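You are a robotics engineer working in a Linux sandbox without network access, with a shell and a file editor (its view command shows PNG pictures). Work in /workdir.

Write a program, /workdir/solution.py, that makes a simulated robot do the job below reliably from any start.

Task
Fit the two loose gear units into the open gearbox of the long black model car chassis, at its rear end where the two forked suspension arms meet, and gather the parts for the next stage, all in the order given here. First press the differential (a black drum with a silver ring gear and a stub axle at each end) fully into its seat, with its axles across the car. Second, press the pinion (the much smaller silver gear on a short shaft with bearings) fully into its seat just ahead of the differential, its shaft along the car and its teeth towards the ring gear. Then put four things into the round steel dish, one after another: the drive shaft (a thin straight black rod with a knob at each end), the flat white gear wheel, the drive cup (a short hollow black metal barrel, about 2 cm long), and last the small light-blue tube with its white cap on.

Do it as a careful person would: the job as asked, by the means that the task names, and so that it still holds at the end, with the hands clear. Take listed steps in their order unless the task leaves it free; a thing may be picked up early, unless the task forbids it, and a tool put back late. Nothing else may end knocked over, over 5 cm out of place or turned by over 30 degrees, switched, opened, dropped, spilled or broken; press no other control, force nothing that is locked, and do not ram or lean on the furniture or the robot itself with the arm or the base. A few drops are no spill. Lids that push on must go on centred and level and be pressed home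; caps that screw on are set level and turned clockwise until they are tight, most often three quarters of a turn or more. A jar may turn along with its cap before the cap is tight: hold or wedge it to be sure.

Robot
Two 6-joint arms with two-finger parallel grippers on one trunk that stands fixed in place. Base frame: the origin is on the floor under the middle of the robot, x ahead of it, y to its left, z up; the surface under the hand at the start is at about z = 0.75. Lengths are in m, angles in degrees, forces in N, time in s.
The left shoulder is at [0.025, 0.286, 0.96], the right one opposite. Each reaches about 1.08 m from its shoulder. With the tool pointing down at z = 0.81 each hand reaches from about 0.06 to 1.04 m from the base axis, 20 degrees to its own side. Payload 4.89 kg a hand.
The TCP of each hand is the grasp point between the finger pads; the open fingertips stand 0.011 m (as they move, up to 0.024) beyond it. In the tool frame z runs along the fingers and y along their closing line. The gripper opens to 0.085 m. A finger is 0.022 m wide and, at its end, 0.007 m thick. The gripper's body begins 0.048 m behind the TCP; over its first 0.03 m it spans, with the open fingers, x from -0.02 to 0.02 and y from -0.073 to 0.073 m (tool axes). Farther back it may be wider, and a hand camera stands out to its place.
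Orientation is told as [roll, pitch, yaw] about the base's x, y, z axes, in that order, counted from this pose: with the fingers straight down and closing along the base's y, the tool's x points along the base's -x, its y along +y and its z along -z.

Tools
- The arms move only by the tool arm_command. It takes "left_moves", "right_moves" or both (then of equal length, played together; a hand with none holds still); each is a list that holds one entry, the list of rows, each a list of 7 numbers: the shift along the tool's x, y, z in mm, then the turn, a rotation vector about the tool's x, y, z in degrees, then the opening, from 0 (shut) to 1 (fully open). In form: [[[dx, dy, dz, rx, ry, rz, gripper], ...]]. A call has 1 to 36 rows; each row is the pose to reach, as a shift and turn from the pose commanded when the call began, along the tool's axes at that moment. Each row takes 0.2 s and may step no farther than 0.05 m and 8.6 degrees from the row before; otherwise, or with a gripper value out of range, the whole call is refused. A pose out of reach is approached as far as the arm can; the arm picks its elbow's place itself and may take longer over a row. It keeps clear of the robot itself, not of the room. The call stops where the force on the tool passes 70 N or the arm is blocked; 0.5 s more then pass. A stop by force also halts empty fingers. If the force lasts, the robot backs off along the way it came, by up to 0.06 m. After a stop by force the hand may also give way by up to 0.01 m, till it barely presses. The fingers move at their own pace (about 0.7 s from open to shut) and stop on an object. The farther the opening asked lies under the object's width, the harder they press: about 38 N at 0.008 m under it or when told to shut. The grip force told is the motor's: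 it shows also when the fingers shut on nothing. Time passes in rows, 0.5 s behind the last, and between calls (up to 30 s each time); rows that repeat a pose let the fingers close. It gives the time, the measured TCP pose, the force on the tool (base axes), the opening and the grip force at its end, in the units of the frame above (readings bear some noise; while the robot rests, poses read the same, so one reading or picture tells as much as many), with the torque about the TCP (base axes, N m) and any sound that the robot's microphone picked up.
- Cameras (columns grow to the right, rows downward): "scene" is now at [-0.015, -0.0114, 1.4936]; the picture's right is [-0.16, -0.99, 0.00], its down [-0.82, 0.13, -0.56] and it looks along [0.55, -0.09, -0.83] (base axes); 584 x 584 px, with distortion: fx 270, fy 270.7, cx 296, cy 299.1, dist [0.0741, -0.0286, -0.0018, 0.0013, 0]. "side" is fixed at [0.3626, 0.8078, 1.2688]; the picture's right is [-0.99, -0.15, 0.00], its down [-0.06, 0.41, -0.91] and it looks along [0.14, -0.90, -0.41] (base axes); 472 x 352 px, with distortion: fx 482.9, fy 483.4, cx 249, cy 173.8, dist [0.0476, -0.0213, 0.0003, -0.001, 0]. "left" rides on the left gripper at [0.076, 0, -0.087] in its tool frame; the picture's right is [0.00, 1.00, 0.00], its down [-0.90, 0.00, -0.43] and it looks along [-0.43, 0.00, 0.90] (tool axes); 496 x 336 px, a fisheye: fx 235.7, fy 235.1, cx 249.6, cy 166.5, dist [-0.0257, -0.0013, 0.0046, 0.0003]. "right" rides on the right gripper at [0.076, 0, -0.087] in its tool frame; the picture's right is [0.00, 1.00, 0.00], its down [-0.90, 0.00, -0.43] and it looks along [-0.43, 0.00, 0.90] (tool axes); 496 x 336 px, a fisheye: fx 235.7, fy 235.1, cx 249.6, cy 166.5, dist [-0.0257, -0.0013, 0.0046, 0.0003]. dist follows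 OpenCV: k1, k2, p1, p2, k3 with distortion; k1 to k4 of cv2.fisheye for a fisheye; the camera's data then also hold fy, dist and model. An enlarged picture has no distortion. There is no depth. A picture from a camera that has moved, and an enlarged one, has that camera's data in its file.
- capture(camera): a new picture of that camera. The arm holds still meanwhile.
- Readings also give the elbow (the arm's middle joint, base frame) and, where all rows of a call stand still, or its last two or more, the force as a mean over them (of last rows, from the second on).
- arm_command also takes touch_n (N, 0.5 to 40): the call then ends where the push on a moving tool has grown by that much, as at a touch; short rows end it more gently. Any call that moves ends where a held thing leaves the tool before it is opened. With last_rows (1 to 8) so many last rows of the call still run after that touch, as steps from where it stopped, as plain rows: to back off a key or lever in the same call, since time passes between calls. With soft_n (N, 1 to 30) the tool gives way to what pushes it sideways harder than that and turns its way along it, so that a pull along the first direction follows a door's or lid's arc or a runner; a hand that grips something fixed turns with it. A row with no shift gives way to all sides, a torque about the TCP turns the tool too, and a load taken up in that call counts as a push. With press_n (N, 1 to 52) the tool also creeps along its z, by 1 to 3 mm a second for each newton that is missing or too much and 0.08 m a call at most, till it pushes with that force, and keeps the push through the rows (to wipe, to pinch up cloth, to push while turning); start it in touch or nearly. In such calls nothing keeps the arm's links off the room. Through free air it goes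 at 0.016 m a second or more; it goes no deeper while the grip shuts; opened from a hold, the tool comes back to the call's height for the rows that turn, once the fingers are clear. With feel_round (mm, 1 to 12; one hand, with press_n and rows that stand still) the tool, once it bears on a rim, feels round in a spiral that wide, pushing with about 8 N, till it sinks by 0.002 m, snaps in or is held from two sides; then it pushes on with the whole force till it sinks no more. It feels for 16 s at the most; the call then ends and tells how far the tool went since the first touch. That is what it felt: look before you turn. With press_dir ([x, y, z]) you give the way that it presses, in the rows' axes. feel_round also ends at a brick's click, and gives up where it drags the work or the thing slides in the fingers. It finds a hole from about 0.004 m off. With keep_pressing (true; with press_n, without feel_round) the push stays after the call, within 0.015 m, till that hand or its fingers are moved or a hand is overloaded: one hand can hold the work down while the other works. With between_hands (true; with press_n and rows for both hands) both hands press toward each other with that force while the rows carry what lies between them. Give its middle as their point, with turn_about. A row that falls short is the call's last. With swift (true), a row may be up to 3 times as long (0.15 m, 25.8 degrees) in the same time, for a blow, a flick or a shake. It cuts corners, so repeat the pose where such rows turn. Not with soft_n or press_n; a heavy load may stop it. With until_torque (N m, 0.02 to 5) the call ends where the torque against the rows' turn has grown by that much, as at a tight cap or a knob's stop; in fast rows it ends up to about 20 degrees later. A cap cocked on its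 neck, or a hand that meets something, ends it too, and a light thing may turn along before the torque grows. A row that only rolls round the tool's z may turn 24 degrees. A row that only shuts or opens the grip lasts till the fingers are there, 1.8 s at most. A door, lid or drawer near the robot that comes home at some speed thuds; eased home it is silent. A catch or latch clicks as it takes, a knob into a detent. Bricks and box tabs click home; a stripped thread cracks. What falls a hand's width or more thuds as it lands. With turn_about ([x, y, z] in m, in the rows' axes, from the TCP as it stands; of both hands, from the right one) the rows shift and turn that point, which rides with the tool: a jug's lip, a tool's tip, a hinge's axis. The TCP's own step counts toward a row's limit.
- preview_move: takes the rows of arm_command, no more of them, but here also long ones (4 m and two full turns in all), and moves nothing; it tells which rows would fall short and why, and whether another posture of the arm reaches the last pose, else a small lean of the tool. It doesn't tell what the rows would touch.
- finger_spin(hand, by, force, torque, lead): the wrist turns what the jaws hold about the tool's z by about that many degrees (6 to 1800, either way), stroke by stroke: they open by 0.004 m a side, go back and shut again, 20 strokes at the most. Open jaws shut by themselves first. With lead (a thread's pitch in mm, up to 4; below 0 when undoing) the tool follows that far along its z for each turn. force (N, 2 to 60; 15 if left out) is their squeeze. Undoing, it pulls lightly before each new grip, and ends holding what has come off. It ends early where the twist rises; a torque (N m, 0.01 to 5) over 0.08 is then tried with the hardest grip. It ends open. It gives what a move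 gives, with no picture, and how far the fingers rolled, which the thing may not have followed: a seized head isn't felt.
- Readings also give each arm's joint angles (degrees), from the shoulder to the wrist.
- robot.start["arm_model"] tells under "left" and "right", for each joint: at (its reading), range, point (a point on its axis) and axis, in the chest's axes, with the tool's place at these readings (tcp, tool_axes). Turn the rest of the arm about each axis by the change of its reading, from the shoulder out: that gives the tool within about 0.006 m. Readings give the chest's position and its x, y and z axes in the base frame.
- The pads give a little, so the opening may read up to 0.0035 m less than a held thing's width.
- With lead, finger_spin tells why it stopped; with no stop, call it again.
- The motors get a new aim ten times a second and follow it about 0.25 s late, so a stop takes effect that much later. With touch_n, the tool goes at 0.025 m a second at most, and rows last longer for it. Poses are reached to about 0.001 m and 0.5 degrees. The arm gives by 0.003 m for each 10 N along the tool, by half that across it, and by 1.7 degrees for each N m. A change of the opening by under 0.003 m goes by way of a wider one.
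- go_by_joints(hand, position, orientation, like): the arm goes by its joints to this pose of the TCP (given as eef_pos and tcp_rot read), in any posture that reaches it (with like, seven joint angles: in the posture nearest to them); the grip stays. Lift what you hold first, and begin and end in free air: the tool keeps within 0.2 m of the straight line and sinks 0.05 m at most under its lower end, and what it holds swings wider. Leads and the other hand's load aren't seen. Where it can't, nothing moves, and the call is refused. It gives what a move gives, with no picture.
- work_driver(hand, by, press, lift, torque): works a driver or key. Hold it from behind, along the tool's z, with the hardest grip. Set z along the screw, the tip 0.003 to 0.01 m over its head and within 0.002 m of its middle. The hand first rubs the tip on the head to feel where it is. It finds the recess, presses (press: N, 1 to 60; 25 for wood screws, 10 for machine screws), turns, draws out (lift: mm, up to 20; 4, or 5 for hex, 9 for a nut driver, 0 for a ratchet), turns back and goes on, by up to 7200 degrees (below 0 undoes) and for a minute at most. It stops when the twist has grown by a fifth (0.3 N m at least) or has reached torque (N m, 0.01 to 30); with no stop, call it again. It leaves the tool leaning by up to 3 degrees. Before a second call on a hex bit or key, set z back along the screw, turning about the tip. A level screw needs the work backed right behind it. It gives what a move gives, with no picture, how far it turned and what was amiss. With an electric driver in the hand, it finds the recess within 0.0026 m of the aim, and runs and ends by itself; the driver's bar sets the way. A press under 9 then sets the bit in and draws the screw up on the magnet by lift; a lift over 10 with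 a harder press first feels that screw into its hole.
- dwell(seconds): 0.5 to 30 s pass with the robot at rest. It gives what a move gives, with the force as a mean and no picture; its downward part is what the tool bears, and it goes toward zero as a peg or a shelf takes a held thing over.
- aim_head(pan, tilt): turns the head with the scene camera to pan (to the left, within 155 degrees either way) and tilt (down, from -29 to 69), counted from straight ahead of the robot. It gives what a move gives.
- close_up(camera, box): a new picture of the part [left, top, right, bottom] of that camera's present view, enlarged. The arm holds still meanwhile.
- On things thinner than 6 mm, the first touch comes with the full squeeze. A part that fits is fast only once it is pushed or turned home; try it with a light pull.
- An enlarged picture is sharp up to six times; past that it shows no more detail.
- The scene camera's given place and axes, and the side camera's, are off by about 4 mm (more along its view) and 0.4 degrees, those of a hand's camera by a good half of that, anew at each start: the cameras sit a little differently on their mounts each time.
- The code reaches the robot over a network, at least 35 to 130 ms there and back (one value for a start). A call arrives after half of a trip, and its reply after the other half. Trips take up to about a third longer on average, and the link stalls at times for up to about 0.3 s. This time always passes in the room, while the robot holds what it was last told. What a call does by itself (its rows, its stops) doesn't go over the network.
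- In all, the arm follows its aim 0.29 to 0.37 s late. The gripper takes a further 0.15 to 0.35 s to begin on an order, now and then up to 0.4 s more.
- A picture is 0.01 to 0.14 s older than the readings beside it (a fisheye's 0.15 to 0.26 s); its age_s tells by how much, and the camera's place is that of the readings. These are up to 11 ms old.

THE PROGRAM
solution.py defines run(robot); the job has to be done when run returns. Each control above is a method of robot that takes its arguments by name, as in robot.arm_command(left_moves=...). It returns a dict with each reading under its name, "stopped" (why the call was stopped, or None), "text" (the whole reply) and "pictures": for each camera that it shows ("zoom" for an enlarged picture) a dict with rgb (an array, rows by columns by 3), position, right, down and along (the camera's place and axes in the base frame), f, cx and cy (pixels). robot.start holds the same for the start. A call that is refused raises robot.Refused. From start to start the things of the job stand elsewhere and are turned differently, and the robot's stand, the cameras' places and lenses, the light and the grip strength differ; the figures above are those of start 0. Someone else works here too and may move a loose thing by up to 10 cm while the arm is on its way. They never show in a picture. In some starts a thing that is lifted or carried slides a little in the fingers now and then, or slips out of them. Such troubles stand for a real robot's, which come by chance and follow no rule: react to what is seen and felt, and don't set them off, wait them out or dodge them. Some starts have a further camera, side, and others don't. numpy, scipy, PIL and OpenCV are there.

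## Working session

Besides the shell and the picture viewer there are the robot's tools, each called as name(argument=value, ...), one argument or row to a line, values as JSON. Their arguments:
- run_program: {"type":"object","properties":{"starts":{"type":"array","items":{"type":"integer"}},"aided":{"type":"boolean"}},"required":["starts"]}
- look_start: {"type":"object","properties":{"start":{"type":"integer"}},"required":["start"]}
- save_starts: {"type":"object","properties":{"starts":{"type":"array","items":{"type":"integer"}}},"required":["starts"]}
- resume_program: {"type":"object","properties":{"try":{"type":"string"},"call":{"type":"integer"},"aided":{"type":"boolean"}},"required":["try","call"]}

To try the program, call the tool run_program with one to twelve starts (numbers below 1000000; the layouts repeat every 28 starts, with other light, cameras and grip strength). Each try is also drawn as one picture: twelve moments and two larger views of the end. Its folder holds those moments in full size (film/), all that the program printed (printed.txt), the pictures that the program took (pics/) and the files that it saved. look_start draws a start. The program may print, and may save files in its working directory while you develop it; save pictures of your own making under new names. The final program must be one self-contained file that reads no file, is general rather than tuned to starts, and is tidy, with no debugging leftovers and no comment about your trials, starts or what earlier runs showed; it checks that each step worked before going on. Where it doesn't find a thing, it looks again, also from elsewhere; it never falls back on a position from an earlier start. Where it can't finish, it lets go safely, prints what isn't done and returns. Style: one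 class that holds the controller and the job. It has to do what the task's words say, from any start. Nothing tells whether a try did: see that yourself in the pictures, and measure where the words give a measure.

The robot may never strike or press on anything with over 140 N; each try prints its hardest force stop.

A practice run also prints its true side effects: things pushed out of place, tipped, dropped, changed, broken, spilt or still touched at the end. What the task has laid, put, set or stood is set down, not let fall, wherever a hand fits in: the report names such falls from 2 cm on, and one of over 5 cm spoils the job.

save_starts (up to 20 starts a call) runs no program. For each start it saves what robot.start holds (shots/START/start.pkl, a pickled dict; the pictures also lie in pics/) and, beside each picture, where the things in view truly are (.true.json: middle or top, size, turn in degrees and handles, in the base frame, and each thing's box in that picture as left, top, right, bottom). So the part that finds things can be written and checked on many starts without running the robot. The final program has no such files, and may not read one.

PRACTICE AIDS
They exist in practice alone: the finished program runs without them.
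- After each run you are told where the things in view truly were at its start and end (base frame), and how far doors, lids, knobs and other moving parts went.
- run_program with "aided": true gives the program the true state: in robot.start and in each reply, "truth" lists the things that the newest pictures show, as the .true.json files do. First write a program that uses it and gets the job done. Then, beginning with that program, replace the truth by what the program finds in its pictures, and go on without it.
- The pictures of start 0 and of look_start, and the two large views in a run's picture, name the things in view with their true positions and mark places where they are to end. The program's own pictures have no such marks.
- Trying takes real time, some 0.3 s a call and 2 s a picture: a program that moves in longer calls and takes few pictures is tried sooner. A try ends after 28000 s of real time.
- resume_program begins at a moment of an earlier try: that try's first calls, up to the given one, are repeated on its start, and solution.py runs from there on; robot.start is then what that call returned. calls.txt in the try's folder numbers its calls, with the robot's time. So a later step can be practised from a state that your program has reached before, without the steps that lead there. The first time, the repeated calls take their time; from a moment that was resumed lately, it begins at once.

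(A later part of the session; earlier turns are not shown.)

run_program(
  starts=[106,82,64,200,201,202,203,205,206,207,208,209],
)

```text
start 106: the program ran to its end; ended at 675 s after 329 calls; force stops 0; side effects: none; picture: runs/033_start106/film.png
truly, at the start (base frame, m): model car chassis middle [0.943, -0.171, 0.766], turned -179.0 degrees; drive shaft middle [0.47, -0.136, 0.753], turned -34.0 degrees; steel parts dish middle [0.525, -0.004, 0.76], turned -160.0 degrees; spur gear middle [0.45, -0.262, 0.752], turned 117.0 degrees; drive cup middle [0.854, 0.132, 0.756], turned 47.0 degrees; thread lock tube middle [0.779, 0.238, 0.756], turned 39.0 degrees; small screwdriver middle [0.685, 0.314, 0.758], turned 7.0 degrees; white cap middle [0.76, 0.261, 0.758], turned 39.0 degrees; 3 mm silver hex key middle [0.662, 0.359, 0.751], turned -10.0 degrees; art brush middle [0.715, 0.43, 0.755], turned 2.0 degrees; art brush middle [0.7, 0.458, 0.755], turned -1.0 degrees; grease pot lid middle [0.85, 0.47, 0.779], turned -80.0 degrees; grease pot middle [0.85, 0.47, 0.765], turned -80.0 degrees; parts scale tare button middle [0.629, 0.545, 0.769], slid to -0.0 (shut 0.0, open 0.002); steel washer middle [0.552, -0.013, 0.755], turned -160.0 degrees; 2 mm black hex key middle [0.75, 0.075, 0.751], turned -102.0 degrees
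truly, at the end (base frame, m): model car chassis middle [0.944, -0.166, 0.766], turned -179.0 degrees; drive shaft middle [0.526, -0.014, 0.758], turned 0.0 degrees; steel parts dish middle [0.525, -0.004, 0.76], turned -160.0 degrees; spur gear middle [0.525, 0.019, 0.756], turned -156.0 degrees; drive cup middle [0.527, -0.03, 0.76], turned 0.0 degrees; thread lock tube middle [0.526, -0.005, 0.76], turned -91.0 degrees; instruction sheet middle [0.435, 0.7, 0.75], its own corners [[0.323, 0.763, 0.75], [0.338, 0.615, 0.75], [0.547, 0.637, 0.75], [0.532, 0.784, 0.75]], 100% lying open; model shock absorber middle [0.616, -0.565, 0.757], turned -90.0 degrees; hub carrier middle [0.617, -0.512, 0.766], turned -120.0 degrees; parts scale tare button middle [0.629, 0.545, 0.769], slid to -0.0 (shut 0.0, open 0.002); model shock absorber middle [0.616, -0.6, 0.757], turned -90.0 degrees; hub carrier middle [0.618, -0.464, 0.766], turned -70.0 degrees; tester knob middle [0.72, -0.545, 0.782], turned to 45.0 degrees (shut 0.0, open 135.0); narrow model wheel middle [0.625, -0.785, 0.771], turned -40.0 degrees; parts scale middle [0.715, 0.6, 0.759], turned -90.0 degrees; servo tester middle [0.731, -0.545, 0.763], turned -90.0 degrees
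truly, parts that move: parts scale tare button slides from 0 (shut) to 2 (open) mm: -0 at the start, -0 to -0 on the way, -0 at the end; crown gear turns from 0 (shut) to 360 (open) degrees: -0 at the start, -1.2 to -0 on the way, -1.2 at the end; shock absorber rod slides from 0 (shut) to 11 (open) mm: -0 at the start, -0 to -0 on the way, -0 at the end; tester knob turns from 0 (shut) to 135 (open) degrees: 45 at the start, 45 to 45 on the way, 45 at the end; left suspension arm turns from 0 (shut) to 22 (open) degrees: -0 at the start, -0 to -0 on the way, -0 at the end; right suspension arm turns from 0 (shut) to 22 (open) degrees: -0 at the start, -0 to -0 on the way, -0 at the end; pinion shaft turns from 0 (shut) to 360 (open) degrees: -0 at the start, -332.5 to -0 on the way, -332.5 at the end; grub screw turns from 0 (shut) to 400 (open) degrees: -0 at the start, -0 to -0 on the way, 0 at the end
Trying again: the pinion hasn't snapped in
Trying again: the pinion hasn't snapped in

start 82: the program ran to its end; ended at 402 s after 216 calls; force stops 0; side effects: none; picture: runs/033_start82/film.png
truly, at the start (base frame, m): model car chassis middle [0.877, -0.193, 0.766], turned 176.0 degrees; drive shaft middle [0.45, -0.093, 0.753], turned 38.0 degrees; steel parts dish middle [0.392, 0.071, 0.76], turned 148.0 degrees; spur gear middle [0.334, -0.147, 0.752], turned -157.0 degrees; drive cup middle [0.754, 0.132, 0.756], turned 47.0 degrees; thread lock tube middle [0.679, 0.238, 0.756], turned 39.0 degrees; small screwdriver middle [0.585, 0.314, 0.758], turned 7.0 degrees; white cap middle [0.66, 0.261, 0.758], turned 39.0 degrees; model rear wing middle [0.69, -0.4, 0.781], turned -6.0 degrees; 3 mm silver hex key middle [0.562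, 0.359, 0.751], turned -10.0 degrees; art brush middle [0.615, 0.43, 0.755], turned 2.0 degrees; cocktail stick middle [0.723, 0.242, 0.751], turned -18.0 degrees; gearbox cover middle [0.688, -0.182, 0.761], turned 176.0 degrees; art brush middle [0.6, 0.458, 0.755], turned -1.0 degrees; nine volt battery middle [0.669, -0.529, 0.778], turned -90.0 degrees; 2 mm black hex key middle [0.65, 0.075, 0.751], turned -102.0 degrees
truly, at the end (base frame, m): model car chassis middle [0.877, -0.193, 0.766], turned 176.0 degrees; drive shaft middle [0.391, 0.061, 0.758], turned 0.0 degrees; steel parts dish middle [0.392, 0.071, 0.76], turned 148.0 degrees; spur gear middle [0.394, 0.094, 0.756], turned -92.0 degrees; drive cup middle [0.391, 0.047, 0.76], turned 0.0 degrees; thread lock tube middle [0.39, 0.073, 0.76], turned -91.0 degrees; parts scale tare button middle [0.529, 0.545, 0.769], slid to -0.0 (shut 0.0, open 0.002); model shock absorber middle [0.516, -0.565, 0.757], turned -90.0 degrees; hub carrier middle [0.517, -0.512, 0.766], turned -120.0 degrees; model shock absorber middle [0.516, -0.6, 0.757], turned -90.0 degrees; shock absorber rod middle [0.542, -0.6, 0.757], slid to -0.0 (shut 0.0, open 0.011); hub carrier middle [0.518, -0.464, 0.766], turned -70.0 degrees; tester knob middle [0.62, -0.545, 0.782], turned to 45.0 degrees (shut 0.0, open 135.0); instruction sheet middle [0.335, 0.7, 0.75], its own corners [[0.223, 0.763, 0.75], [0.238, 0.615, 0.75], [0.447, 0.637, 0.75], [0.432, 0.784, 0.75]], 100% lying open; parts scale middle [0.615, 0.6, 0.759], turned -90.0 degrees; servo tester middle [0.631, -0.545, 0.763], turned -90.0 degrees
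truly, parts that move: parts scale tare button slides from 0 (shut) to 2 (open) mm: -0 at the start, -0 to -0 on the way, -0 at the end; tester knob turns from 0 (shut) to 135 (open) degrees: 45 at the start, 45 to 45 on the way, 45 at the end; shock absorber rod slides from 0 (shut) to 11 (open) mm: -0 at the start, -0 to -0 on the way, -0 at the end; tester switch slides from 0 (shut) to 10 (open) mm: 0 at the start, 0 to 0 on the way, 0 at the end; right suspension arm turns from 0 (shut) to 22 (open) degrees: -0 at the start, -0 to -0 on the way, -0 at the end; left suspension arm turns from 0 (shut) to 22 (open) degrees: -0 at the start, -0 to -0 on the way, -0 at the end; crown gear turns from 0 (shut) to 360 (open) degrees: -0 at the start, -0.9 to -0 on the way, -0.9 at the end; pinion shaft turns from 0 (shut) to 360 (open) degrees: -0 at the start, -0 to 0.3 on the way, 0.3 at the end

start 64: the program ran to its end; ended at 379 s after 204 calls; force stops 0; side effects: none; picture: runs/033_start64/film.png
truly, at the start (base frame, m): model car chassis middle [0.843, -0.271, 0.766], turned -179.0 degrees; drive shaft middle [0.419, -0.193, 0.753], turned 128.0 degrees; steel parts dish middle [0.451, -0.01, 0.76], turned -23.0 degrees; spur gear middle [0.261, -0.242, 0.752], turned -12.0 degrees; drive cup middle [0.754, 0.032, 0.756], turned 47.0 degrees; thread lock tube middle [0.679, 0.138, 0.756], turned 39.0 degrees; white cap middle [0.66, 0.161, 0.758], turned 39.0 degrees; small screwdriver middle [0.585, 0.214, 0.758], turned 7.0 degrees; 3 mm silver hex key middle [0.562, 0.259, 0.751], turned -10.0 degrees; 2 mm black hex key middle [0.65, -0.025, 0.751], turned -102.0 degrees; art brush middle [0.615, 0.33, 0.755], turned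 2.0 degrees; pinion shaft middle [0.55, -0.049, 0.756], turned to -0.0 degrees (shut 0.0, open 360.0); pinion in its bearings middle [0.55, -0.05, 0.756], turned 180.0 degrees; art brush middle [0.6, 0.358, 0.755], turned -1.0 degrees; grease pot lid middle [0.75, 0.37, 0.779], turned -80.0 degrees; steel washer middle [0.438, 0.015, 0.755], turned -23.0 degrees
truly, at the end (base frame, m): model car chassis middle [0.843, -0.271, 0.766], turned -179.0 degrees; drive shaft middle [0.45, -0.02, 0.757], turned 180.0 degrees; steel parts dish middle [0.451, -0.01, 0.76], turned -23.0 degrees; spur gear middle [0.451, 0.014, 0.757], turned 66.0 degrees; drive cup middle [0.451, -0.039, 0.76], turned 0.0 degrees; thread lock tube middle [0.45, -0.009, 0.76], turned -92.0 degrees; wheel nut middle [0.515, -0.61, 0.78], turned -120.0 degrees; hub carrier middle [0.518, -0.564, 0.766], turned -70.0 degrees; hub carrier middle [0.517, -0.612, 0.766], turned -120.0 degrees; instruction sheet middle [0.335, 0.6, 0.75], its own corners [[0.223, 0.663, 0.75], [0.238, 0.515, 0.75], [0.447, 0.537, 0.75], [0.432, 0.684, 0.75]], 100% lying open; parts scale tare button middle [0.529, 0.445, 0.769], slid to -0.0 (shut 0.0, open 0.002); model shock absorber middle [0.516, -0.665, 0.757], turned -90.0 degrees; tester switch middle [0.59, -0.64, 0.78], slid to 0.0 (shut 0.0, open 0.01); shock absorber rod middle [0.542, -0.665, 0.757], slid to -0.0 (shut 0.0, open 0.011); model shock absorber middle [0.516, -0.7, 0.757], turned -90.0 degrees; shock absorber rod middle [0.542, -0.7, 0.757], slid to -0.0 (shut 0.0, open 0.011)
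truly, parts that move: pinion shaft turns from 0 (shut) to 360 (open) degrees: -0 at the start, -0 to -0 on the way, -0 at the end; parts scale tare button slides from 0 (shut) to 2 (open) mm: -0 at the start, -0 to -0 on the way, -0 at the end; crown gear turns from 0 (shut) to 360 (open) degrees: -0 at the start, -0 to 3.5 on the way, 3.4 at the end; shock absorber rod slides from 0 (shut) to 11 (open) mm: -0 at the start, -0 to -0 on the way, -0 at the end; tester switch slides from 0 (shut) to 10 (open) mm: 0 at the start, 0 to 0 on the way, 0 at the end; left suspension arm turns from 0 (shut) to 22 (open) degrees: -0 at the start, -0 to -0 on the way, -0 at the end; right suspension arm turns from 0 (shut) to 22 (open) degrees: -0 at the start, -0 to -0 on the way, -0 at the end; grub screw turns from 0 (shut) to 400 (open) degrees: -0 at the start, -0 to -0 on the way, 0 at the end

start 200: the program ran to its end; ended at 397 s after 204 calls; force stops 0; side effects: none; picture: runs/033_start200/film.png
truly, at the start (base frame, m): model car chassis middle [0.843, -0.171, 0.766], turned -179.0 degrees; drive shaft middle [0.426, -0.194, 0.753], turned -95.0 degrees; steel parts dish middle [0.412, 0.085, 0.76], turned -140.0 degrees; spur gear middle [0.367, -0.22, 0.752], turned -103.0 degrees; drive cup middle [0.754, 0.132, 0.756], turned 47.0 degrees; thread lock tube middle [0.679, 0.238, 0.756], turned 39.0 degrees; grease pot lid middle [0.75, 0.47, 0.779], turned -80.0 degrees; white cap middle [0.66, 0.261, 0.758], turned 39.0 degrees; art brush middle [0.615, 0.43, 0.755], turned 2.0 degrees; grease pot middle [0.75, 0.47, 0.765], turned -80.0 degrees; small screwdriver middle [0.585, 0.314, 0.758], turned 7.0 degrees; art brush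 middle [0.6, 0.458, 0.755], turned -1.0 degrees; 3 mm silver hex key middle [0.562, 0.359, 0.751], turned -10.0 degrees; gearbox cover middle [0.688, -0.182, 0.761], turned 176.0 degrees; blue cap middle [0.93, 0.42, 0.848], turned -75.0 degrees; crown gear middle [0.567, -0.05, 0.765], turned to -0.0 degrees (shut 0.0, open 360.0)
truly, at the end (base frame, m): model car chassis middle [0.843, -0.171, 0.766], turned -179.0 degrees; drive shaft middle [0.412, 0.076, 0.757], turned 180.0 degrees; steel parts dish middle [0.412, 0.085, 0.76], turned -140.0 degrees; spur gear middle [0.412, 0.109, 0.756], turned -22.0 degrees; drive cup middle [0.411, 0.06, 0.76], turned 0.0 degrees; thread lock tube middle [0.41, 0.085, 0.76], turned -94.0 degrees; parts scale tare button middle [0.529, 0.545, 0.769], slid to -0.0 (shut 0.0, open 0.002); model shock absorber middle [0.516, -0.565, 0.757], turned -90.0 degrees; hub carrier middle [0.517, -0.512, 0.766], turned -120.0 degrees; model shock absorber middle [0.516, -0.6, 0.757], turned -90.0 degrees; shock absorber rod middle [0.542, -0.6, 0.757], slid to -0.0 (shut 0.0, open 0.011); hub carrier middle [0.518, -0.464, 0.766], turned -70.0 degrees; tester knob middle [0.62, -0.545, 0.782], turned to 45.0 degrees (shut 0.0, open 135.0); instruction sheet middle [0.335, 0.7, 0.75], its own corners [[0.223, 0.763, 0.75], [0.238, 0.615, 0.75], [0.447, 0.637, 0.75], [0.432, 0.784, 0.75]], 100% lying open; parts scale middle [0.615, 0.6, 0.759], turned -90.0 degrees; servo tester middle [0.631, -0.545, 0.763], turned -90.0 degrees
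truly, parts that move: crown gear turns from 0 (shut) to 360 (open) degrees: -0 at the start, -3.6 to 0.1 on the way, -3.6 at the end; parts scale tare button slides from 0 (shut) to 2 (open) mm: -0 at the start, -0 to -0 on the way, -0 at the end; shock absorber rod slides from 0 (shut) to 11 (open) mm: -0 at the start, -0 to -0 on the way, -0 at the end; tester switch slides from 0 (shut) to 10 (open) mm: 0 at the start, 0 to 0 on the way, 0 at the end; tester knob turns from 0 (shut) to 135 (open) degrees: 45 at the start, 45 to 45 on the way, 45 at the end; right suspension arm turns from 0 (shut) to 22 (open) degrees: -0 at the start, -0 to -0 on the way, -0 at the end; left suspension arm turns from 0 (shut) to 22 (open) degrees: -0 at the start, -0 to -0 on the way, -0 at the end; pinion shaft turns from 0 (shut) to 360 (open) degrees: -0 at the start, -0 to -0 on the way, -0 at the end

start 201: the program ran to its end; ended at 480 s after 257 calls; force stops 0; side effects: none; picture: runs/033_start201/film.png
truly, at the start (base frame, m): model car chassis middle [0.893, -0.221, 0.766], turned -179.0 degrees; drive shaft middle [0.519, -0.268, 0.753], turned -166.0 degrees; steel parts dish middle [0.437, 0.041, 0.76], turned 57.0 degrees; spur gear middle [0.341, -0.242, 0.752], turned 33.0 degrees; drive cup middle [0.804, 0.082, 0.756], turned 47.0 degrees; thread lock tube middle [0.729, 0.188, 0.756], turned 39.0 degrees; small screwdriver middle [0.635, 0.264, 0.758], turned 7.0 degrees; white cap middle [0.71, 0.211, 0.758], turned 39.0 degrees; model rear wing middle [0.74, -0.45, 0.781], turned -6.0 degrees; 3 mm silver hex key middle [0.612, 0.309, 0.751], turned -10.0 degrees; cocktail stick middle [0.773, 0.192, 0.751], turned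 -18.0 degrees; gearbox cover middle [0.738, -0.232, 0.761], turned 176.0 degrees; 2 mm black hex key middle [0.7, 0.025, 0.751], turned -102.0 degrees; pinion shaft middle [0.6, 0.001, 0.756], turned to -0.0 degrees (shut 0.0, open 360.0); pinion in its bearings middle [0.6, 0.0, 0.756], turned 180.0 degrees; art brush middle [0.665, 0.38, 0.755], turned 2.0 degrees
truly, at the end (base frame, m): model car chassis middle [0.893, -0.221, 0.766], turned -180.0 degrees; drive shaft middle [0.436, 0.031, 0.758], turned 180.0 degrees; steel parts dish middle [0.437, 0.041, 0.76], turned 57.0 degrees; spur gear middle [0.437, 0.064, 0.756], turned 114.0 degrees; drive cup middle [0.435, 0.017, 0.76], turned 0.0 degrees; thread lock tube middle [0.436, 0.042, 0.76], turned -93.0 degrees; instruction sheet middle [0.385, 0.65, 0.75], its own corners [[0.273, 0.713, 0.75], [0.288, 0.565, 0.75], [0.497, 0.587, 0.75], [0.482, 0.734, 0.75]], 100% lying open; hub carrier middle [0.567, -0.562, 0.766], turned -120.0 degrees; hub carrier middle [0.568, -0.514, 0.766], turned -70.0 degrees; parts scale tare button middle [0.579, 0.495, 0.769], slid to -0.0 (shut 0.0, open 0.002); model shock absorber middle [0.566, -0.615, 0.757], turned -90.0 degrees; model shock absorber middle [0.566, -0.65, 0.757], turned -90.0 degrees; tester knob middle [0.67, -0.595, 0.782], turned to 45.0 degrees (shut 0.0, open 135.0); parts scale middle [0.665, 0.55, 0.759], turned -90.0 degrees; servo tester middle [0.681, -0.595, 0.763], turned -90.0 degrees; nine volt battery middle [0.719, -0.579, 0.778], turned -90.0 degrees
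truly, parts that move: pinion shaft turns from 0 (shut) to 360 (open) degrees: -0 at the start, -0 to -0 on the way, -0 at the end; parts scale tare button slides from 0 (shut) to 2 (open) mm: -0 at the start, -0 to -0 on the way, -0 at the end; tester knob turns from 0 (shut) to 135 (open) degrees: 45 at the start, 45 to 45 on the way, 45 at the end; tester switch slides from 0 (shut) to 10 (open) mm: 0 at the start, 0 to 0 on the way, 0 at the end; shock absorber rod slides from 0 (shut) to 11 (open) mm: -0 at the start, -0 to -0 on the way, -0 at the end; right suspension arm turns from 0 (shut) to 22 (open) degrees: -0 at the start, -0 to -0 on the way, -0 at the end; left suspension arm turns from 0 (shut) to 22 (open) degrees: -0 at the start, -0 to -0 on the way, -0 at the end; crown gear turns from 0 (shut) to 360 (open) degrees: -0 at the start, -6.1 to -0 on the way, -6.1 at the end
Trying again: the differential doesn't enter the gearbox

start 202: the program ran to its end; ended at 438 s after 229 calls; force stops 0; side effects: none; picture: runs/033_start202/film.png
truly, at the start (base frame, m): model car chassis middle [0.893, -0.221, 0.766], turned -179.0 degrees; drive shaft middle [0.495, -0.163, 0.753], turned -35.0 degrees; steel parts dish middle [0.494, 0.062, 0.76], turned -158.0 degrees; spur gear middle [0.424, -0.192, 0.752], turned 164.0 degrees; drive cup middle [0.804, 0.082, 0.756], turned 47.0 degrees; thread lock tube middle [0.729, 0.188, 0.756], turned 39.0 degrees; white cap middle [0.71, 0.211, 0.758], turned 39.0 degrees; small screwdriver middle [0.635, 0.264, 0.758], turned 7.0 degrees; 3 mm silver hex key middle [0.612, 0.309, 0.751], turned -10.0 degrees; 2 mm black hex key middle [0.7, 0.025, 0.751], turned -102.0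 degrees; steel washer middle [0.517, 0.075, 0.755], turned -118.0 degrees; model rear wing middle [0.74, -0.45, 0.781], turned -6.0 degrees; art brush middle [0.665, 0.38, 0.755], turned 2.0 degrees; gearbox cover middle [0.738, -0.232, 0.761], turned 176.0 degrees; steel washer middle [0.521, 0.054, 0.755], turned -158.0 degrees; pinion shaft middle [0.6, 0.001, 0.756], turned to -0.0 degrees (shut 0.0, open 360.0)
truly, at the end (base frame, m): model car chassis middle [0.893, -0.221, 0.766], turned -179.0 degrees; drive shaft middle [0.493, 0.053, 0.757], turned 1.0 degrees; steel parts dish middle [0.494, 0.062, 0.76], turned -158.0 degrees; spur gear middle [0.495, 0.086, 0.756], turned -121.0 degrees; drive cup middle [0.494, 0.034, 0.76], turned 0.0 degrees; thread lock tube middle [0.492, 0.064, 0.76], turned -93.0 degrees; instruction sheet middle [0.385, 0.65, 0.75], its own corners [[0.273, 0.713, 0.75], [0.288, 0.565, 0.75], [0.497, 0.587, 0.75], [0.482, 0.734, 0.75]], 100% lying open; hub carrier middle [0.567, -0.562, 0.766], turned -120.0 degrees; parts scale tare button middle [0.579, 0.495, 0.769], slid to -0.0 (shut 0.0, open 0.002); hub carrier middle [0.568, -0.514, 0.766], turned -70.0 degrees; model shock absorber middle [0.566, -0.615, 0.757], turned -90.0 degrees; model shock absorber middle [0.566, -0.65, 0.757], turned -90.0 degrees; tester knob middle [0.67, -0.595, 0.782], turned to 45.0 degrees (shut 0.0, open 135.0); parts scale middle [0.665, 0.55, 0.759], turned -90.0 degrees; servo tester middle [0.681, -0.595, 0.763], turned -90.0 degrees; art brush middle [0.65, 0.408, 0.755], turned -1.0 degrees
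truly, parts that move: pinion shaft turns from 0 (shut) to 360 (open) degrees: -0 at the start, -0 to -0 on the way, -0 at the end; parts scale tare button slides from 0 (shut) to 2 (open) mm: -0 at the start, -0 to -0 on the way, -0 at the end; crown gear turns from 0 (shut) to 360 (open) degrees: -0 at the start, -4.4 to 3.2 on the way, -3.7 at the end; shock absorber rod slides from 0 (shut) to 11 (open) mm: -0 at the start, -0 to -0 on the way, -0 at the end; tester knob turns from 0 (shut) to 135 (open) degrees: 45 at the start, 45 to 45 on the way, 45 at the end; left suspension arm turns from 0 (shut) to 22 (open) degrees: -0 at the start, -0 to -0 on the way, -0 at the end; right suspension arm turns from 0 (shut) to 22 (open) degrees: -0 at the start, -0 to -0 on the way, -0 at the end; grub screw turns from 0 (shut) to 400 (open) degrees: -0 at the start, -0 to -0 on the way, 0 at the end

start 203: the program ran to its end; ended at 427 s after 211 calls; force stops 0; side effects: none; picture: runs/033_start203/film.png
truly, at the start (base frame, m): model car chassis middle [0.843, -0.171, 0.766], turned -179.0 degrees; drive shaft middle [0.387, -0.112, 0.753], turned -24.0 degrees; steel parts dish middle [0.453, -0.011, 0.76], turned 72.0 degrees; spur gear middle [0.36, -0.231, 0.752], turned 116.0 degrees; drive cup middle [0.754, 0.132, 0.756], turned 47.0 degrees; thread lock tube middle [0.679, 0.238, 0.756], turned 39.0 degrees; white cap middle [0.66, 0.261, 0.758], turned 39.0 degrees; small screwdriver middle [0.585, 0.314, 0.758], turned 7.0 degrees; cocktail stick middle [0.785, 0.275, 0.751], turned -59.0 degrees; 2 mm black hex key middle [0.65, 0.075, 0.751], turned -102.0 degrees; 3 mm silver hex key middle [0.562, 0.359, 0.751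], turned -10.0 degrees; pinion shaft middle [0.55, 0.051, 0.756], turned to -0.0 degrees (shut 0.0, open 360.0); art brush middle [0.615, 0.43, 0.755], turned 2.0 degrees; pinion in its bearings middle [0.55, 0.05, 0.756], turned 180.0 degrees; right suspension arm middle [0.792, 0.019, 0.779], turned to -0.0 degrees (shut 0.0, open 22.0); gearbox cover middle [0.688, -0.182, 0.761], turned 176.0 degrees
truly, at the end (base frame, m): model car chassis middle [0.843, -0.171, 0.766], turned -179.0 degrees; drive shaft middle [0.453, -0.018, 0.757], turned 0.0 degrees; steel parts dish middle [0.453, -0.011, 0.76], turned 72.0 degrees; spur gear middle [0.453, 0.013, 0.756], turned 166.0 degrees; drive cup middle [0.452, -0.043, 0.761], turned -2.0 degrees; thread lock tube middle [0.451, -0.008, 0.76], turned -94.0 degrees; parts scale tare button middle [0.529, 0.545, 0.769], slid to -0.0 (shut 0.0, open 0.002); model shock absorber middle [0.516, -0.565, 0.757], turned -90.0 degrees; model shock absorber middle [0.516, -0.6, 0.757], turned -90.0 degrees; hub carrier middle [0.517, -0.512, 0.766], turned -120.0 degrees; shock absorber rod middle [0.542, -0.565, 0.757], slid to -0.0 (shut 0.0, open 0.011); shock absorber rod middle [0.542, -0.6, 0.757], slid to -0.0 (shut 0.0, open 0.011); hub carrier middle [0.518, -0.464, 0.766], turned -70.0 degrees; tester knob middle [0.62, -0.545, 0.782], turned to 45.0 degrees (shut 0.0, open 135.0); instruction sheet middle [0.335, 0.7, 0.75], its own corners [[0.223, 0.763, 0.75], [0.238, 0.615, 0.75], [0.447, 0.637, 0.75], [0.432, 0.784, 0.75]], 100% lying open; parts scale middle [0.615, 0.6, 0.759], turned -90.0 degrees
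truly, parts that move: pinion shaft turns from 0 (shut) to 360 (open) degrees: -0 at the start, -0 to 0.1 on the way, 0.1 at the end; right suspension arm turns from 0 (shut) to 22 (open) degrees: -0 at the start, -0 to -0 on the way, -0 at the end; parts scale tare button slides from 0 (shut) to 2 (open) mm: -0 at the start, -0 to -0 on the way, -0 at the end; crown gear turns from 0 (shut) to 360 (open) degrees: -0 at the start, -4.9 to -0 on the way, -4.9 at the end; shock absorber rod slides from 0 (shut) to 11 (open) mm: -0 at the start, -0 to -0 on the way, -0 at the end; tester switch slides from 0 (shut) to 10 (open) mm: 0 at the start, 0 to 0 on the way, 0 at the end; tester knob turns from 0 (shut) to 135 (open) degrees: 45 at the start, 45 to 45 on the way, 45 at the end; left suspension arm turns from 0 (shut) to 22 (open) degrees: -0 at the start, -0 to -0 on the way, -0 at the end

start 205: the program ran to its end; ended at 416 s after 210 calls; force stops 0; side effects: none; picture: runs/033_start205/film.png
truly, at the start (base frame, m): model car chassis middle [0.893, -0.271, 0.766], turned -179.0 degrees; drive shaft middle [0.494, -0.22, 0.753], turned -174.0 degrees; steel parts dish middle [0.499, -0.025, 0.76], turned -102.0 degrees; spur gear middle [0.42, -0.237, 0.752], turned -84.0 degrees; drive cup middle [0.804, 0.032, 0.756], turned 47.0 degrees; thread lock tube middle [0.729, 0.138, 0.756], turned 39.0 degrees; small screwdriver middle [0.635, 0.214, 0.758], turned 7.0 degrees; 3 mm silver hex key middle [0.612, 0.259, 0.751], turned -10.0 degrees; model rear wing middle [0.74, -0.5, 0.781], turned -6.0 degrees; gearbox cover middle [0.738, -0.282, 0.761], turned 176.0 degrees; hub carrier middle [0.568, -0.564, 0.766],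 turned -70.0 degrees; crown gear middle [0.617, -0.15, 0.765], turned to -0.0 degrees (shut 0.0, open 360.0); art brush middle [0.665, 0.33, 0.755], turned 2.0 degrees; hub carrier middle [0.567, -0.612, 0.766], turned -120.0 degrees; tester switch middle [0.64, -0.64, 0.78], slid to 0.0 (shut 0.0, open 0.01); art brush middle [0.65, 0.358, 0.755], turned -1.0 degrees
truly, at the end (base frame, m): model car chassis middle [0.893, -0.271, 0.766], turned -179.0 degrees; drive shaft middle [0.498, -0.034, 0.757], turned 180.0 degrees; steel parts dish middle [0.499, -0.025, 0.76], turned -102.0 degrees; spur gear middle [0.497, -0.002, 0.758], turned -3.0 degrees; drive cup middle [0.498, -0.054, 0.76], turned 0.0 degrees; thread lock tube middle [0.496, -0.024, 0.76], turned -94.0 degrees; instruction sheet middle [0.385, 0.6, 0.75], its own corners [[0.273, 0.663, 0.75], [0.288, 0.515, 0.75], [0.497, 0.537, 0.75], [0.482, 0.684, 0.75]], 100% lying open; hub carrier middle [0.568, -0.564, 0.766], turned -70.0 degrees; hub carrier middle [0.567, -0.612, 0.766], turned -120.0 degrees; parts scale tare button middle [0.579, 0.445, 0.769], slid to -0.0 (shut 0.0, open 0.002); model shock absorber middle [0.566, -0.665, 0.757], turned -90.0 degrees; shock absorber rod middle [0.592, -0.665, 0.757], slid to -0.0 (shut 0.0, open 0.011); model shock absorber middle [0.566, -0.7, 0.757], turned -90.0 degrees; tester switch middle [0.64, -0.64, 0.78], slid to 0.0 (shut 0.0, open 0.01); shock absorber rod middle [0.592, -0.7, 0.757], slid to -0.0 (shut 0.0, open 0.011); tester knob middle [0.67, -0.645, 0.782], turned to 45.0 degrees (shut 0.0, open 135.0)
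truly, parts that move: crown gear turns from 0 (shut) to 360 (open) degrees: -0 at the start, -0 to 3 on the way, 3 at the end; tester switch slides from 0 (shut) to 10 (open) mm: 0 at the start, 0 to 0 on the way, 0 at the end; parts scale tare button slides from 0 (shut) to 2 (open) mm: -0 at the start, -0 to -0 on the way, -0 at the end; shock absorber rod slides from 0 (shut) to 11 (open) mm: -0 at the start, -0 to -0 on the way, -0 at the end; tester knob turns from 0 (shut) to 135 (open) degrees: 45 at the start, 45 to 45 on the way, 45 at the end; left suspension arm turns from 0 (shut) to 22 (open) degrees: -0 at the start, -0 to -0 on the way, -0 at the end; right suspension arm turns from 0 (shut) to 22 (open) degrees: -0 at the start, -0 to -0 on the way, -0 at the end; pinion shaft turns from 0 (shut) to 360 (open) degrees: -0 at the start, -0 to -0 on the way, -0 at the end

start 206: the program ran to its end; ended at 432 s after 218 calls; force stops 0; side effects: none; picture: runs/033_start206/film.png
truly, at the start (base frame, m): model car chassis middle [0.843, -0.171, 0.766], turned -179.0 degrees; drive shaft middle [0.433, -0.164, 0.753], turned -172.0 degrees; steel parts dish middle [0.444, 0.025, 0.76], turned 40.0 degrees; spur gear middle [0.403, -0.237, 0.752], turned -141.0 degrees; drive cup middle [0.754, 0.132, 0.756], turned 47.0 degrees; thread lock tube middle [0.679, 0.238, 0.756], turned 39.0 degrees; model rear wing middle [0.69, -0.4, 0.781], turned -6.0 degrees; small screwdriver middle [0.585, 0.314, 0.758], turned 7.0 degrees; 3 mm silver hex key middle [0.562, 0.359, 0.751], turned -10.0 degrees; white cap middle [0.66, 0.261, 0.758], turned 39.0 degrees; gearbox cover middle [0.688, -0.182, 0.761], turned 176.0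 degrees; art brush middle [0.615, 0.43, 0.755], turned 2.0 degrees; hub carrier middle [0.518, -0.464, 0.766], turned -70.0 degrees; cocktail stick middle [0.723, 0.242, 0.751], turned -18.0 degrees; nine volt battery middle [0.669, -0.529, 0.778], turned -90.0 degrees; art brush middle [0.6, 0.458, 0.755], turned -1.0 degrees
truly, at the end (base frame, m): model car chassis middle [0.843, -0.171, 0.766], turned -179.0 degrees; drive shaft middle [0.444, 0.015, 0.757], turned -180.0 degrees; steel parts dish middle [0.444, 0.027, 0.76], turned 41.0 degrees; spur gear middle [0.444, 0.05, 0.756], turned -58.0 degrees; drive cup middle [0.444, 0.001, 0.76], turned 0.0 degrees; thread lock tube middle [0.442, 0.028, 0.76], turned -92.0 degrees; parts scale tare button middle [0.529, 0.545, 0.769], slid to -0.0 (shut 0.0, open 0.002); model shock absorber middle [0.516, -0.565, 0.757], turned -90.0 degrees; hub carrier middle [0.517, -0.512, 0.766], turned -120.0 degrees; model shock absorber middle [0.516, -0.6, 0.757], turned -90.0 degrees; shock absorber rod middle [0.542, -0.565, 0.757], slid to -0.0 (shut 0.0, open 0.011); shock absorber rod middle [0.542, -0.6, 0.757], slid to -0.0 (shut 0.0, open 0.011); hub carrier middle [0.518, -0.464, 0.766], turned -70.0 degrees; tester switch middle [0.59, -0.54, 0.78], slid to 0.0 (shut 0.0, open 0.01); tester knob middle [0.62, -0.545, 0.782], turned to 45.0 degrees (shut 0.0, open 135.0); instruction sheet middle [0.335, 0.7, 0.75], its own corners [[0.223, 0.763, 0.75], [0.238, 0.615, 0.75], [0.447, 0.637, 0.75], [0.432, 0.784, 0.75]], 100% lying open
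truly, parts that move: parts scale tare button slides from 0 (shut) to 2 (open) mm: -0 at the start, -0 to -0 on the way, -0 at the end; tester switch slides from 0 (shut) to 10 (open) mm: 0 at the start, 0 to 0 on the way, 0 at the end; tester knob turns from 0 (shut) to 135 (open) degrees: 45 at the start, 45 to 45 on the way, 45 at the end; shock absorber rod slides from 0 (shut) to 11 (open) mm: -0 at the start, -0 to -0 on the way, -0 at the end; right suspension arm turns from 0 (shut) to 22 (open) degrees: -0 at the start, -0 to -0 on the way, -0 at the end; left suspension arm turns from 0 (shut) to 22 (open) degrees: -0 at the start, -0 to -0 on the way, -0 at the end; crown gear turns from 0 (shut) to 360 (open) degrees: -0 at the start, -0 to 19.3 on the way, 18.8 at the end; pinion shaft turns from 0 (shut) to 360 (open) degrees: -0 at the start, -0 to 0.4 on the way, 0.4 at the end

start 207: the program ran to its end; ended at 621 s after 302 calls; force stops 0; side effects: none; picture: runs/033_start207/film.png
truly, at the start (base frame, m): model car chassis middle [0.893, -0.271, 0.766], turned -179.0 degrees; drive shaft middle [0.483, -0.195, 0.753], turned 45.0 degrees; steel parts dish middle [0.507, -0.033, 0.76], turned -70.0 degrees; spur gear middle [0.404, -0.292, 0.752], turned -95.0 degrees; drive cup middle [0.804, 0.032, 0.756], turned 47.0 degrees; thread lock tube middle [0.729, 0.138, 0.756], turned 39.0 degrees; gearbox cover middle [0.738, -0.282, 0.761], turned 176.0 degrees; model rear wing middle [0.74, -0.5, 0.781], turned -6.0 degrees; small screwdriver middle [0.635, 0.214, 0.758], turned 7.0 degrees; 3 mm silver hex key middle [0.612, 0.259, 0.751], turned -10.0 degrees; white cap middle [0.71, 0.161, 0.758], turned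 39.0 degrees; steel washer middle [0.517, -0.006, 0.755], turned -70.0 degrees; steel washer middle [0.495, -0.01, 0.755], turned -30.0 degrees; crown gear middle [0.617, -0.15, 0.765], turned to -0.0 degrees (shut 0.0, open 360.0); wheel nut middle [0.565, -0.565, 0.78], turned -70.0 degrees; differential middle [0.614, -0.15, 0.764], turned 180.0 degrees
truly, at the end (base frame, m): model car chassis middle [0.893, -0.271, 0.766], turned -180.0 degrees; drive shaft middle [0.509, -0.041, 0.757], turned 0.0 degrees; steel parts dish middle [0.507, -0.033, 0.76], turned -71.0 degrees; spur gear middle [0.509, -0.007, 0.758], turned -5.0 degrees; drive cup middle [0.508, -0.056, 0.76], turned 0.0 degrees; thread lock tube middle [0.505, -0.028, 0.76], turned -90.0 degrees; instruction sheet middle [0.385, 0.6, 0.75], its own corners [[0.273, 0.663, 0.75], [0.288, 0.515, 0.75], [0.497, 0.537, 0.75], [0.482, 0.684, 0.75]], 100% lying open; hub carrier middle [0.568, -0.564, 0.766], turned -70.0 degrees; hub carrier middle [0.567, -0.612, 0.766], turned -120.0 degrees; parts scale tare button middle [0.579, 0.445, 0.769], slid to -0.0 (shut 0.0, open 0.002); model shock absorber middle [0.566, -0.665, 0.757], turned -90.0 degrees; shock absorber rod middle [0.592, -0.665, 0.757], slid to -0.0 (shut 0.0, open 0.011); model shock absorber middle [0.566, -0.7, 0.757], turned -90.0 degrees; tester switch middle [0.64, -0.64, 0.78], slid to 0.0 (shut 0.0, open 0.01); shock absorber rod middle [0.592, -0.7, 0.757], slid to -0.0 (shut 0.0, open 0.011); tester knob middle [0.67, -0.645, 0.782], turned to 45.0 degrees (shut 0.0, open 135.0)
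truly, parts that move: crown gear turns from 0 (shut) to 360 (open) degrees: -0 at the start, -0 to 0.4 on the way, 0.4 at the end; parts scale tare button slides from 0 (shut) to 2 (open) mm: -0 at the start, -0 to -0 on the way, -0 at the end; shock absorber rod slides from 0 (shut) to 11 (open) mm: -0 at the start, -0 to -0 on the way, -0 at the end; tester switch slides from 0 (shut) to 10 (open) mm: 0 at the start, 0 to 0 on the way, 0 at the end; right suspension arm turns from 0 (shut) to 22 (open) degrees: -0 at the start, -0 to -0 on the way, -0 at the end; left suspension arm turns from 0 (shut) to 22 (open) degrees: -0 at the start, -0 to -0 on the way, -0 at the end; pinion shaft turns from 0 (shut) to 360 (open) degrees: -0 at the start, -329 to 0.6 on the way, -327.5 at the end; grub screw turns from 0 (shut) to 400 (open) degrees: -0 at the start, -0 to -0 on the way, 0 at the end
Trying again: stopped in row 16 (right hand): the held thing left the tool; the commanded pose is now the measured one
Trying again: the pinion hasn't snapped in

start 208: the program ran to its end; ended at 410 s after 211 calls; force stops 0; side effects: none; picture: runs/033_start208/film.png
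truly, at the start (base frame, m): model car chassis middle [0.893, -0.221, 0.766], turned -179.0 degrees; drive shaft middle [0.468, -0.26, 0.753], turned 68.0 degrees; steel parts dish middle [0.429, 0.04, 0.76], turned -88.0 degrees; spur gear middle [0.38, -0.209, 0.752], turned -83.0 degrees; drive cup middle [0.804, 0.082, 0.756], turned 47.0 degrees; thread lock tube middle [0.729, 0.188, 0.756], turned 39.0 degrees; small screwdriver middle [0.635, 0.264, 0.758], turned 7.0 degrees; white cap middle [0.71, 0.211, 0.758], turned 39.0 degrees; gearbox cover middle [0.738, -0.232, 0.761], turned 176.0 degrees; 3 mm silver hex key middle [0.612, 0.309, 0.751], turned -10.0 degrees; model rear wing middle [0.74, -0.45, 0.781], turned -6.0 degrees; cocktail stick middle [0.773, 0.192, 0.751], turned -18.0 degrees; 2 mm black hex key middle [0.7, 0.025, 0.751], turned -102.0 degrees; crown gear middle [0.617, -0.1, 0.765], turned to -0.0 degrees (shut 0.0, open 360.0); differential middle [0.614, -0.1, 0.764], turned 180.0 degrees; pinion shaft middle [0.6, 0.001, 0.756], turned to -0.0 degrees (shut 0.0, open 360.0)
truly, at the end (base frame, m): model car chassis middle [0.893, -0.221, 0.766], turned -179.0 degrees; drive shaft middle [0.428, 0.032, 0.757], turned 0.0 degrees; steel parts dish middle [0.429, 0.04, 0.76], turned -88.0 degrees; spur gear middle [0.43, 0.064, 0.758], turned -6.0 degrees; drive cup middle [0.429, 0.013, 0.76], turned 0.0 degrees; thread lock tube middle [0.427, 0.043, 0.76], turned -91.0 degrees; instruction sheet middle [0.385, 0.65, 0.75], its own corners [[0.273, 0.713, 0.75], [0.288, 0.565, 0.75], [0.497, 0.587, 0.75], [0.482, 0.734, 0.75]], 100% lying open; hub carrier middle [0.567, -0.562, 0.766], turned -120.0 degrees; hub carrier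 middle [0.568, -0.514, 0.766], turned -70.0 degrees; parts scale tare button middle [0.579, 0.495, 0.769], slid to -0.0 (shut 0.0, open 0.002); model shock absorber middle [0.566, -0.615, 0.757], turned -90.0 degrees; model shock absorber middle [0.566, -0.65, 0.757], turned -90.0 degrees; shock absorber rod middle [0.592, -0.65, 0.757], slid to -0.0 (shut 0.0, open 0.011); tester knob middle [0.67, -0.595, 0.782], turned to 45.0 degrees (shut 0.0, open 135.0); parts scale middle [0.665, 0.55, 0.759], turned -90.0 degrees; servo tester middle [0.681, -0.595, 0.763], turned -90.0 degrees
truly, parts that move: crown gear turns from 0 (shut) to 360 (open) degrees: -0 at the start, -0 to 6.5 on the way, 5.7 at the end; pinion shaft turns from 0 (shut) to 360 (open) degrees: -0 at the start, -0 to -0 on the way, -0 at the end; parts scale tare button slides from 0 (shut) to 2 (open) mm: -0 at the start, -0 to -0 on the way, -0 at the end; shock absorber rod slides from 0 (shut) to 11 (open) mm: -0 at the start, -0 to -0 on the way, -0 at the end; tester switch slides from 0 (shut) to 10 (open) mm: 0 at the start, 0 to 0 on the way, 0 at the end; left suspension arm turns from 0 (shut) to 22 (open) degrees: -0 at the start, -0 to -0 on the way, -0 at the end; right suspension arm turns from 0 (shut) to 22 (open) degrees: -0 at the start, -0 to -0 on the way, -0 at the end; grub screw turns from 0 (shut) to 400 (open) degrees: -0 at the start, -0 to -0 on the way, -0 at the end

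start 209: the program ran to its end; ended at 420 s after 219 calls; force stops 0; side effects: none; picture: runs/033_start209/film.png
truly, at the start (base frame, m): model car chassis middle [0.843, -0.171, 0.766], turned -179.0 degrees; drive shaft middle [0.452, -0.233, 0.753], turned -59.0 degrees; steel parts dish middle [0.411, 0.002, 0.76], turned 46.0 degrees; spur gear middle [0.283, -0.225, 0.752], turned -130.0 degrees; drive cup middle [0.754, 0.132, 0.756], turned 47.0 degrees; thread lock tube middle [0.679, 0.238, 0.756], turned 39.0 degrees; model rear wing middle [0.69, -0.4, 0.781], turned -6.0 degrees; white cap middle [0.66, 0.261, 0.758], turned 39.0 degrees; nine volt battery middle [0.669, -0.529, 0.778], turned -90.0 degrees; wheel nut middle [0.515, -0.465, 0.78], turned -70.0 degrees; small screwdriver middle [0.585, 0.314, 0.758], turned 7.0 degrees; tester knob middle [0.62, -0.545, 0.782], turned to 45.0 degrees (shut 0.0, open 135.0); tester switch middle [0.59, -0.54, 0.78], slid to 0.0 (shut 0.0, open 0.01); cocktail stick middle [0.723, 0.242, 0.751], turned -18.0 degrees; hub carrier middle [0.518, -0.464, 0.766], turned -70.0 degrees; wheel nut middle [0.515, -0.51, 0.78], turned -120.0 degrees
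truly, at the end (base frame, m): model car chassis middle [0.843, -0.171, 0.766], turned -179.0 degrees; drive shaft middle [0.41, -0.006, 0.758], turned 0.0 degrees; steel parts dish middle [0.411, 0.002, 0.76], turned 46.0 degrees; spur gear middle [0.412, 0.025, 0.756], turned -53.0 degrees; drive cup middle [0.411, -0.022, 0.76], turned 0.0 degrees; thread lock tube middle [0.41, 0.004, 0.76], turned -92.0 degrees; wheel nut middle [0.515, -0.51, 0.78], turned -120.0 degrees; parts scale tare button middle [0.529, 0.545, 0.769], slid to -0.0 (shut 0.0, open 0.002); model shock absorber middle [0.516, -0.565, 0.757], turned -90.0 degrees; hub carrier middle [0.517, -0.512, 0.766], turned -120.0 degrees; model shock absorber middle [0.516, -0.6, 0.757], turned -90.0 degrees; shock absorber rod middle [0.542, -0.565, 0.757], slid to -0.0 (shut 0.0, open 0.011); hub carrier middle [0.518, -0.464, 0.766], turned -70.0 degrees; tester switch middle [0.59, -0.54, 0.78], slid to 0.0 (shut 0.0, open 0.01); instruction sheet middle [0.335, 0.7, 0.75], its own corners [[0.223, 0.763, 0.75], [0.238, 0.615, 0.75], [0.447, 0.637, 0.75], [0.432, 0.784, 0.75]], 100% lying open; tester knob middle [0.62, -0.545, 0.782], turned to 45.0 degrees (shut 0.0, open 135.0)
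truly, parts that move: tester knob turns from 0 (shut) to 135 (open) degrees: 45 at the start, 45 to 45 on the way, 45 at the end; tester switch slides from 0 (shut) to 10 (open) mm: 0 at the start, 0 to 0 on the way, 0 at the end; parts scale tare button slides from 0 (shut) to 2 (open) mm: -0 at the start, -0 to -0 on the way, -0 at the end; shock absorber rod slides from 0 (shut) to 11 (open) mm: -0 at the start, -0 to -0 on the way, -0 at the end; right suspension arm turns from 0 (shut) to 22 (open) degrees: -0 at the start, -0 to -0 on the way, -0 at the end; left suspension arm turns from 0 (shut) to 22 (open) degrees: -0 at the start, -0 to -0 on the way, -0 at the end; crown gear turns from 0 (shut) to 360 (open) degrees: -0 at the start, -2.7 to 0.5 on the way, -1.4 at the end; pinion shaft turns from 0 (shut) to 360 (open) degrees: -0 at the start, -0 to 0.2 on the way, 0.2 at the end
```

```bash
cd /workdir; ls runs/033_start106 runs/033_start106/film; head -5 runs/033_start106/calls.txt | cut -c1-300; grep -c -i "snap\|heard" runs/033_start*/calls.txt; cat dev/dbg.py | head -70; cat dev/sum.sh
```

```text
runs/033_start106:
calls.txt
film
film.png
pics
printed.txt
solution.py

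runs/033_start106/film:
00_0s.png
01_25s.png
02_68s.png
03_90s.png
04_118s.png
05_161s.png
06_216s.png
07_276s.png
08_344s.png
09_430s.png
10_566s.png
11_675s.png
1 2.9 s arm_command
2 4.0 s dwell
3 4.0 s close_up
4 6.2 s arm_command
5 8.9 s arm_command
runs/033_start106/calls.txt:0
runs/033_start200/calls.txt:0
runs/033_start201/calls.txt:0
runs/033_start202/calls.txt:0
runs/033_start203/calls.txt:0
runs/033_start205/calls.txt:0
runs/033_start206/calls.txt:0
runs/033_start207/calls.txt:0
runs/033_start208/calls.txt:0
runs/033_start209/calls.txt:0
runs/033_start64/calls.txt:0
runs/033_start82/calls.txt:0


# ---- debug layer
import pickle, sys, io, traceback
np.set_printoptions(precision=1,suppress=True,linewidth=200)
def run(robot):
    J=GearboxJob(robot); log=open('log.txt','w'); G=globals(); S={'n':0,'truth':{},'depth':0}; short=[]
    def L(*a): print(f"{J.readings['time']:6.1f}",*a,file=log,flush=True)
    def ps(T): return f"{place(T)*1000} h{heading(T):.1f} p{np.degrees(np.arcsin(T[2,0])):.1f}"
    TN={'differential':'differential','pinion':'pinion in its bearings','drive shaft':'drive shaft','white gear':'spur gear','drive cup':'drive cup','tube':'thread lock tube'}
    cu=robot.close_up
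    class Proxy:
        def __getattr__(s,k): return getattr(robot,k)
        def close_up(s,**k):
            o=cu(**k); S['truth']={t['name']:t for t in o.get('truth') or []}; return o
    J.robot=Proxy()
    lk=J.look
    def look(p,r):
        v=lk(p,r); S['n']+=1; t=S['truth'].get(TN.get(S.get('name')))
        pickle.dump({'view':tuple(v),'tool':J.tool(),'w':J.width(),'hand':J.hand,'mount':J.mount.get(J.hand),'where':dict(J.where),'gearbox':J.gearbox,'mounts':dict(J.mount),'home':dict(J.home),'name':S.get('name'),'fn':sys._getframe(1).f_code.co_name,'held':J.held,'grip':J.grip,'truth':S['truth'],'table':J.table},open(f"v{S['n']:02d}.pkl",'wb'))
        L(f"  look v{S['n']:02d}",sys._getframe(1).f_code.co_name,*(['truth',t['centre'],t['yaw'],t['tilt']] if t else []),*(['believed',ps(J.tool()@J.grip)] if J.held else [])); return v
    J.look=look
    f0,s0=G['fit'],G['search']
    def fit(shape,guess,*a,**k):
        o=f0(shape,guess,*a,**k)
        if not S['depth']: L('    fit',ps(o[0]),'d',(place(o[0])-place(guess))*1000,f'{o[1]:.2f}')
        return o
    def search(*a,**k):
        S['depth']+=1; o=s0(*a,**k); S['depth']-=1
        if o[0][1]>.45 or sys._getframe(1).f_code.co_name!='spot': L('    search',ps(o[0][0]),[round(float(x[1]),2) for x in o[:2]])
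        return o
    G['fit'],G['search']=fit,search
    tr=J.take_readings
    def take(o):
        tr(o); h=J.hand
        ex=[l[:130] for l in o['text'].split('\n') if not l.startswith(('left_','right_','chest','head ','time')) and 'joints allow' not in l]
        if ex: L('    !',place(J.tool())*1000,'F',o[h+'_wrist_force'],'w',J.width(),[('touch' if 'as much as' in e else e) for e in ex])
    J.take_readings=take
    def wrapm(k,after=False):
        f=getattr(J,k)
        def g(*a,**kw):
            if k in('seat','gather'): S['name']=a[0]
            if not after: L(k,*[x for x in a if isinstance(x,(str,int,float))],J.hand)
            try: o=f(*a,**kw)
            except Exception as e:
                if k in('seat','gather','recover'): L('EXC',e); short.append(f"{J.readings['time']:.0f}s {S.get('name')}: {str(e)[:70]}")
                raise
            if after: L('    '+k,ps(J.tool()),'w',J.width(),*(['miss',place(inverse(a[0])@J.tool())*1000] if k=='settle' else []))
            return o
        setattr(J,k,g)
    for k in('seat','gather','spot','find','pick','insert','press','recover','set_down','find_gearbox','work_home','put_back','trace','grasp'):
        if hasattr(J,k): wrapm(k)
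    for k in('settle','set_jaws'): wrapm(k,True)
    if 'hook' in G: G['hook'](J,L,S)
    J.run()
    open('short.txt','w').write('; '.join(short))
for d in runs/$1_start*; do echo "$d: $(cat $d/short.txt) | snaps $(grep -c 'snap' $d/log.txt) | $(grep 'Not done' $d/printed.txt)"; done
```

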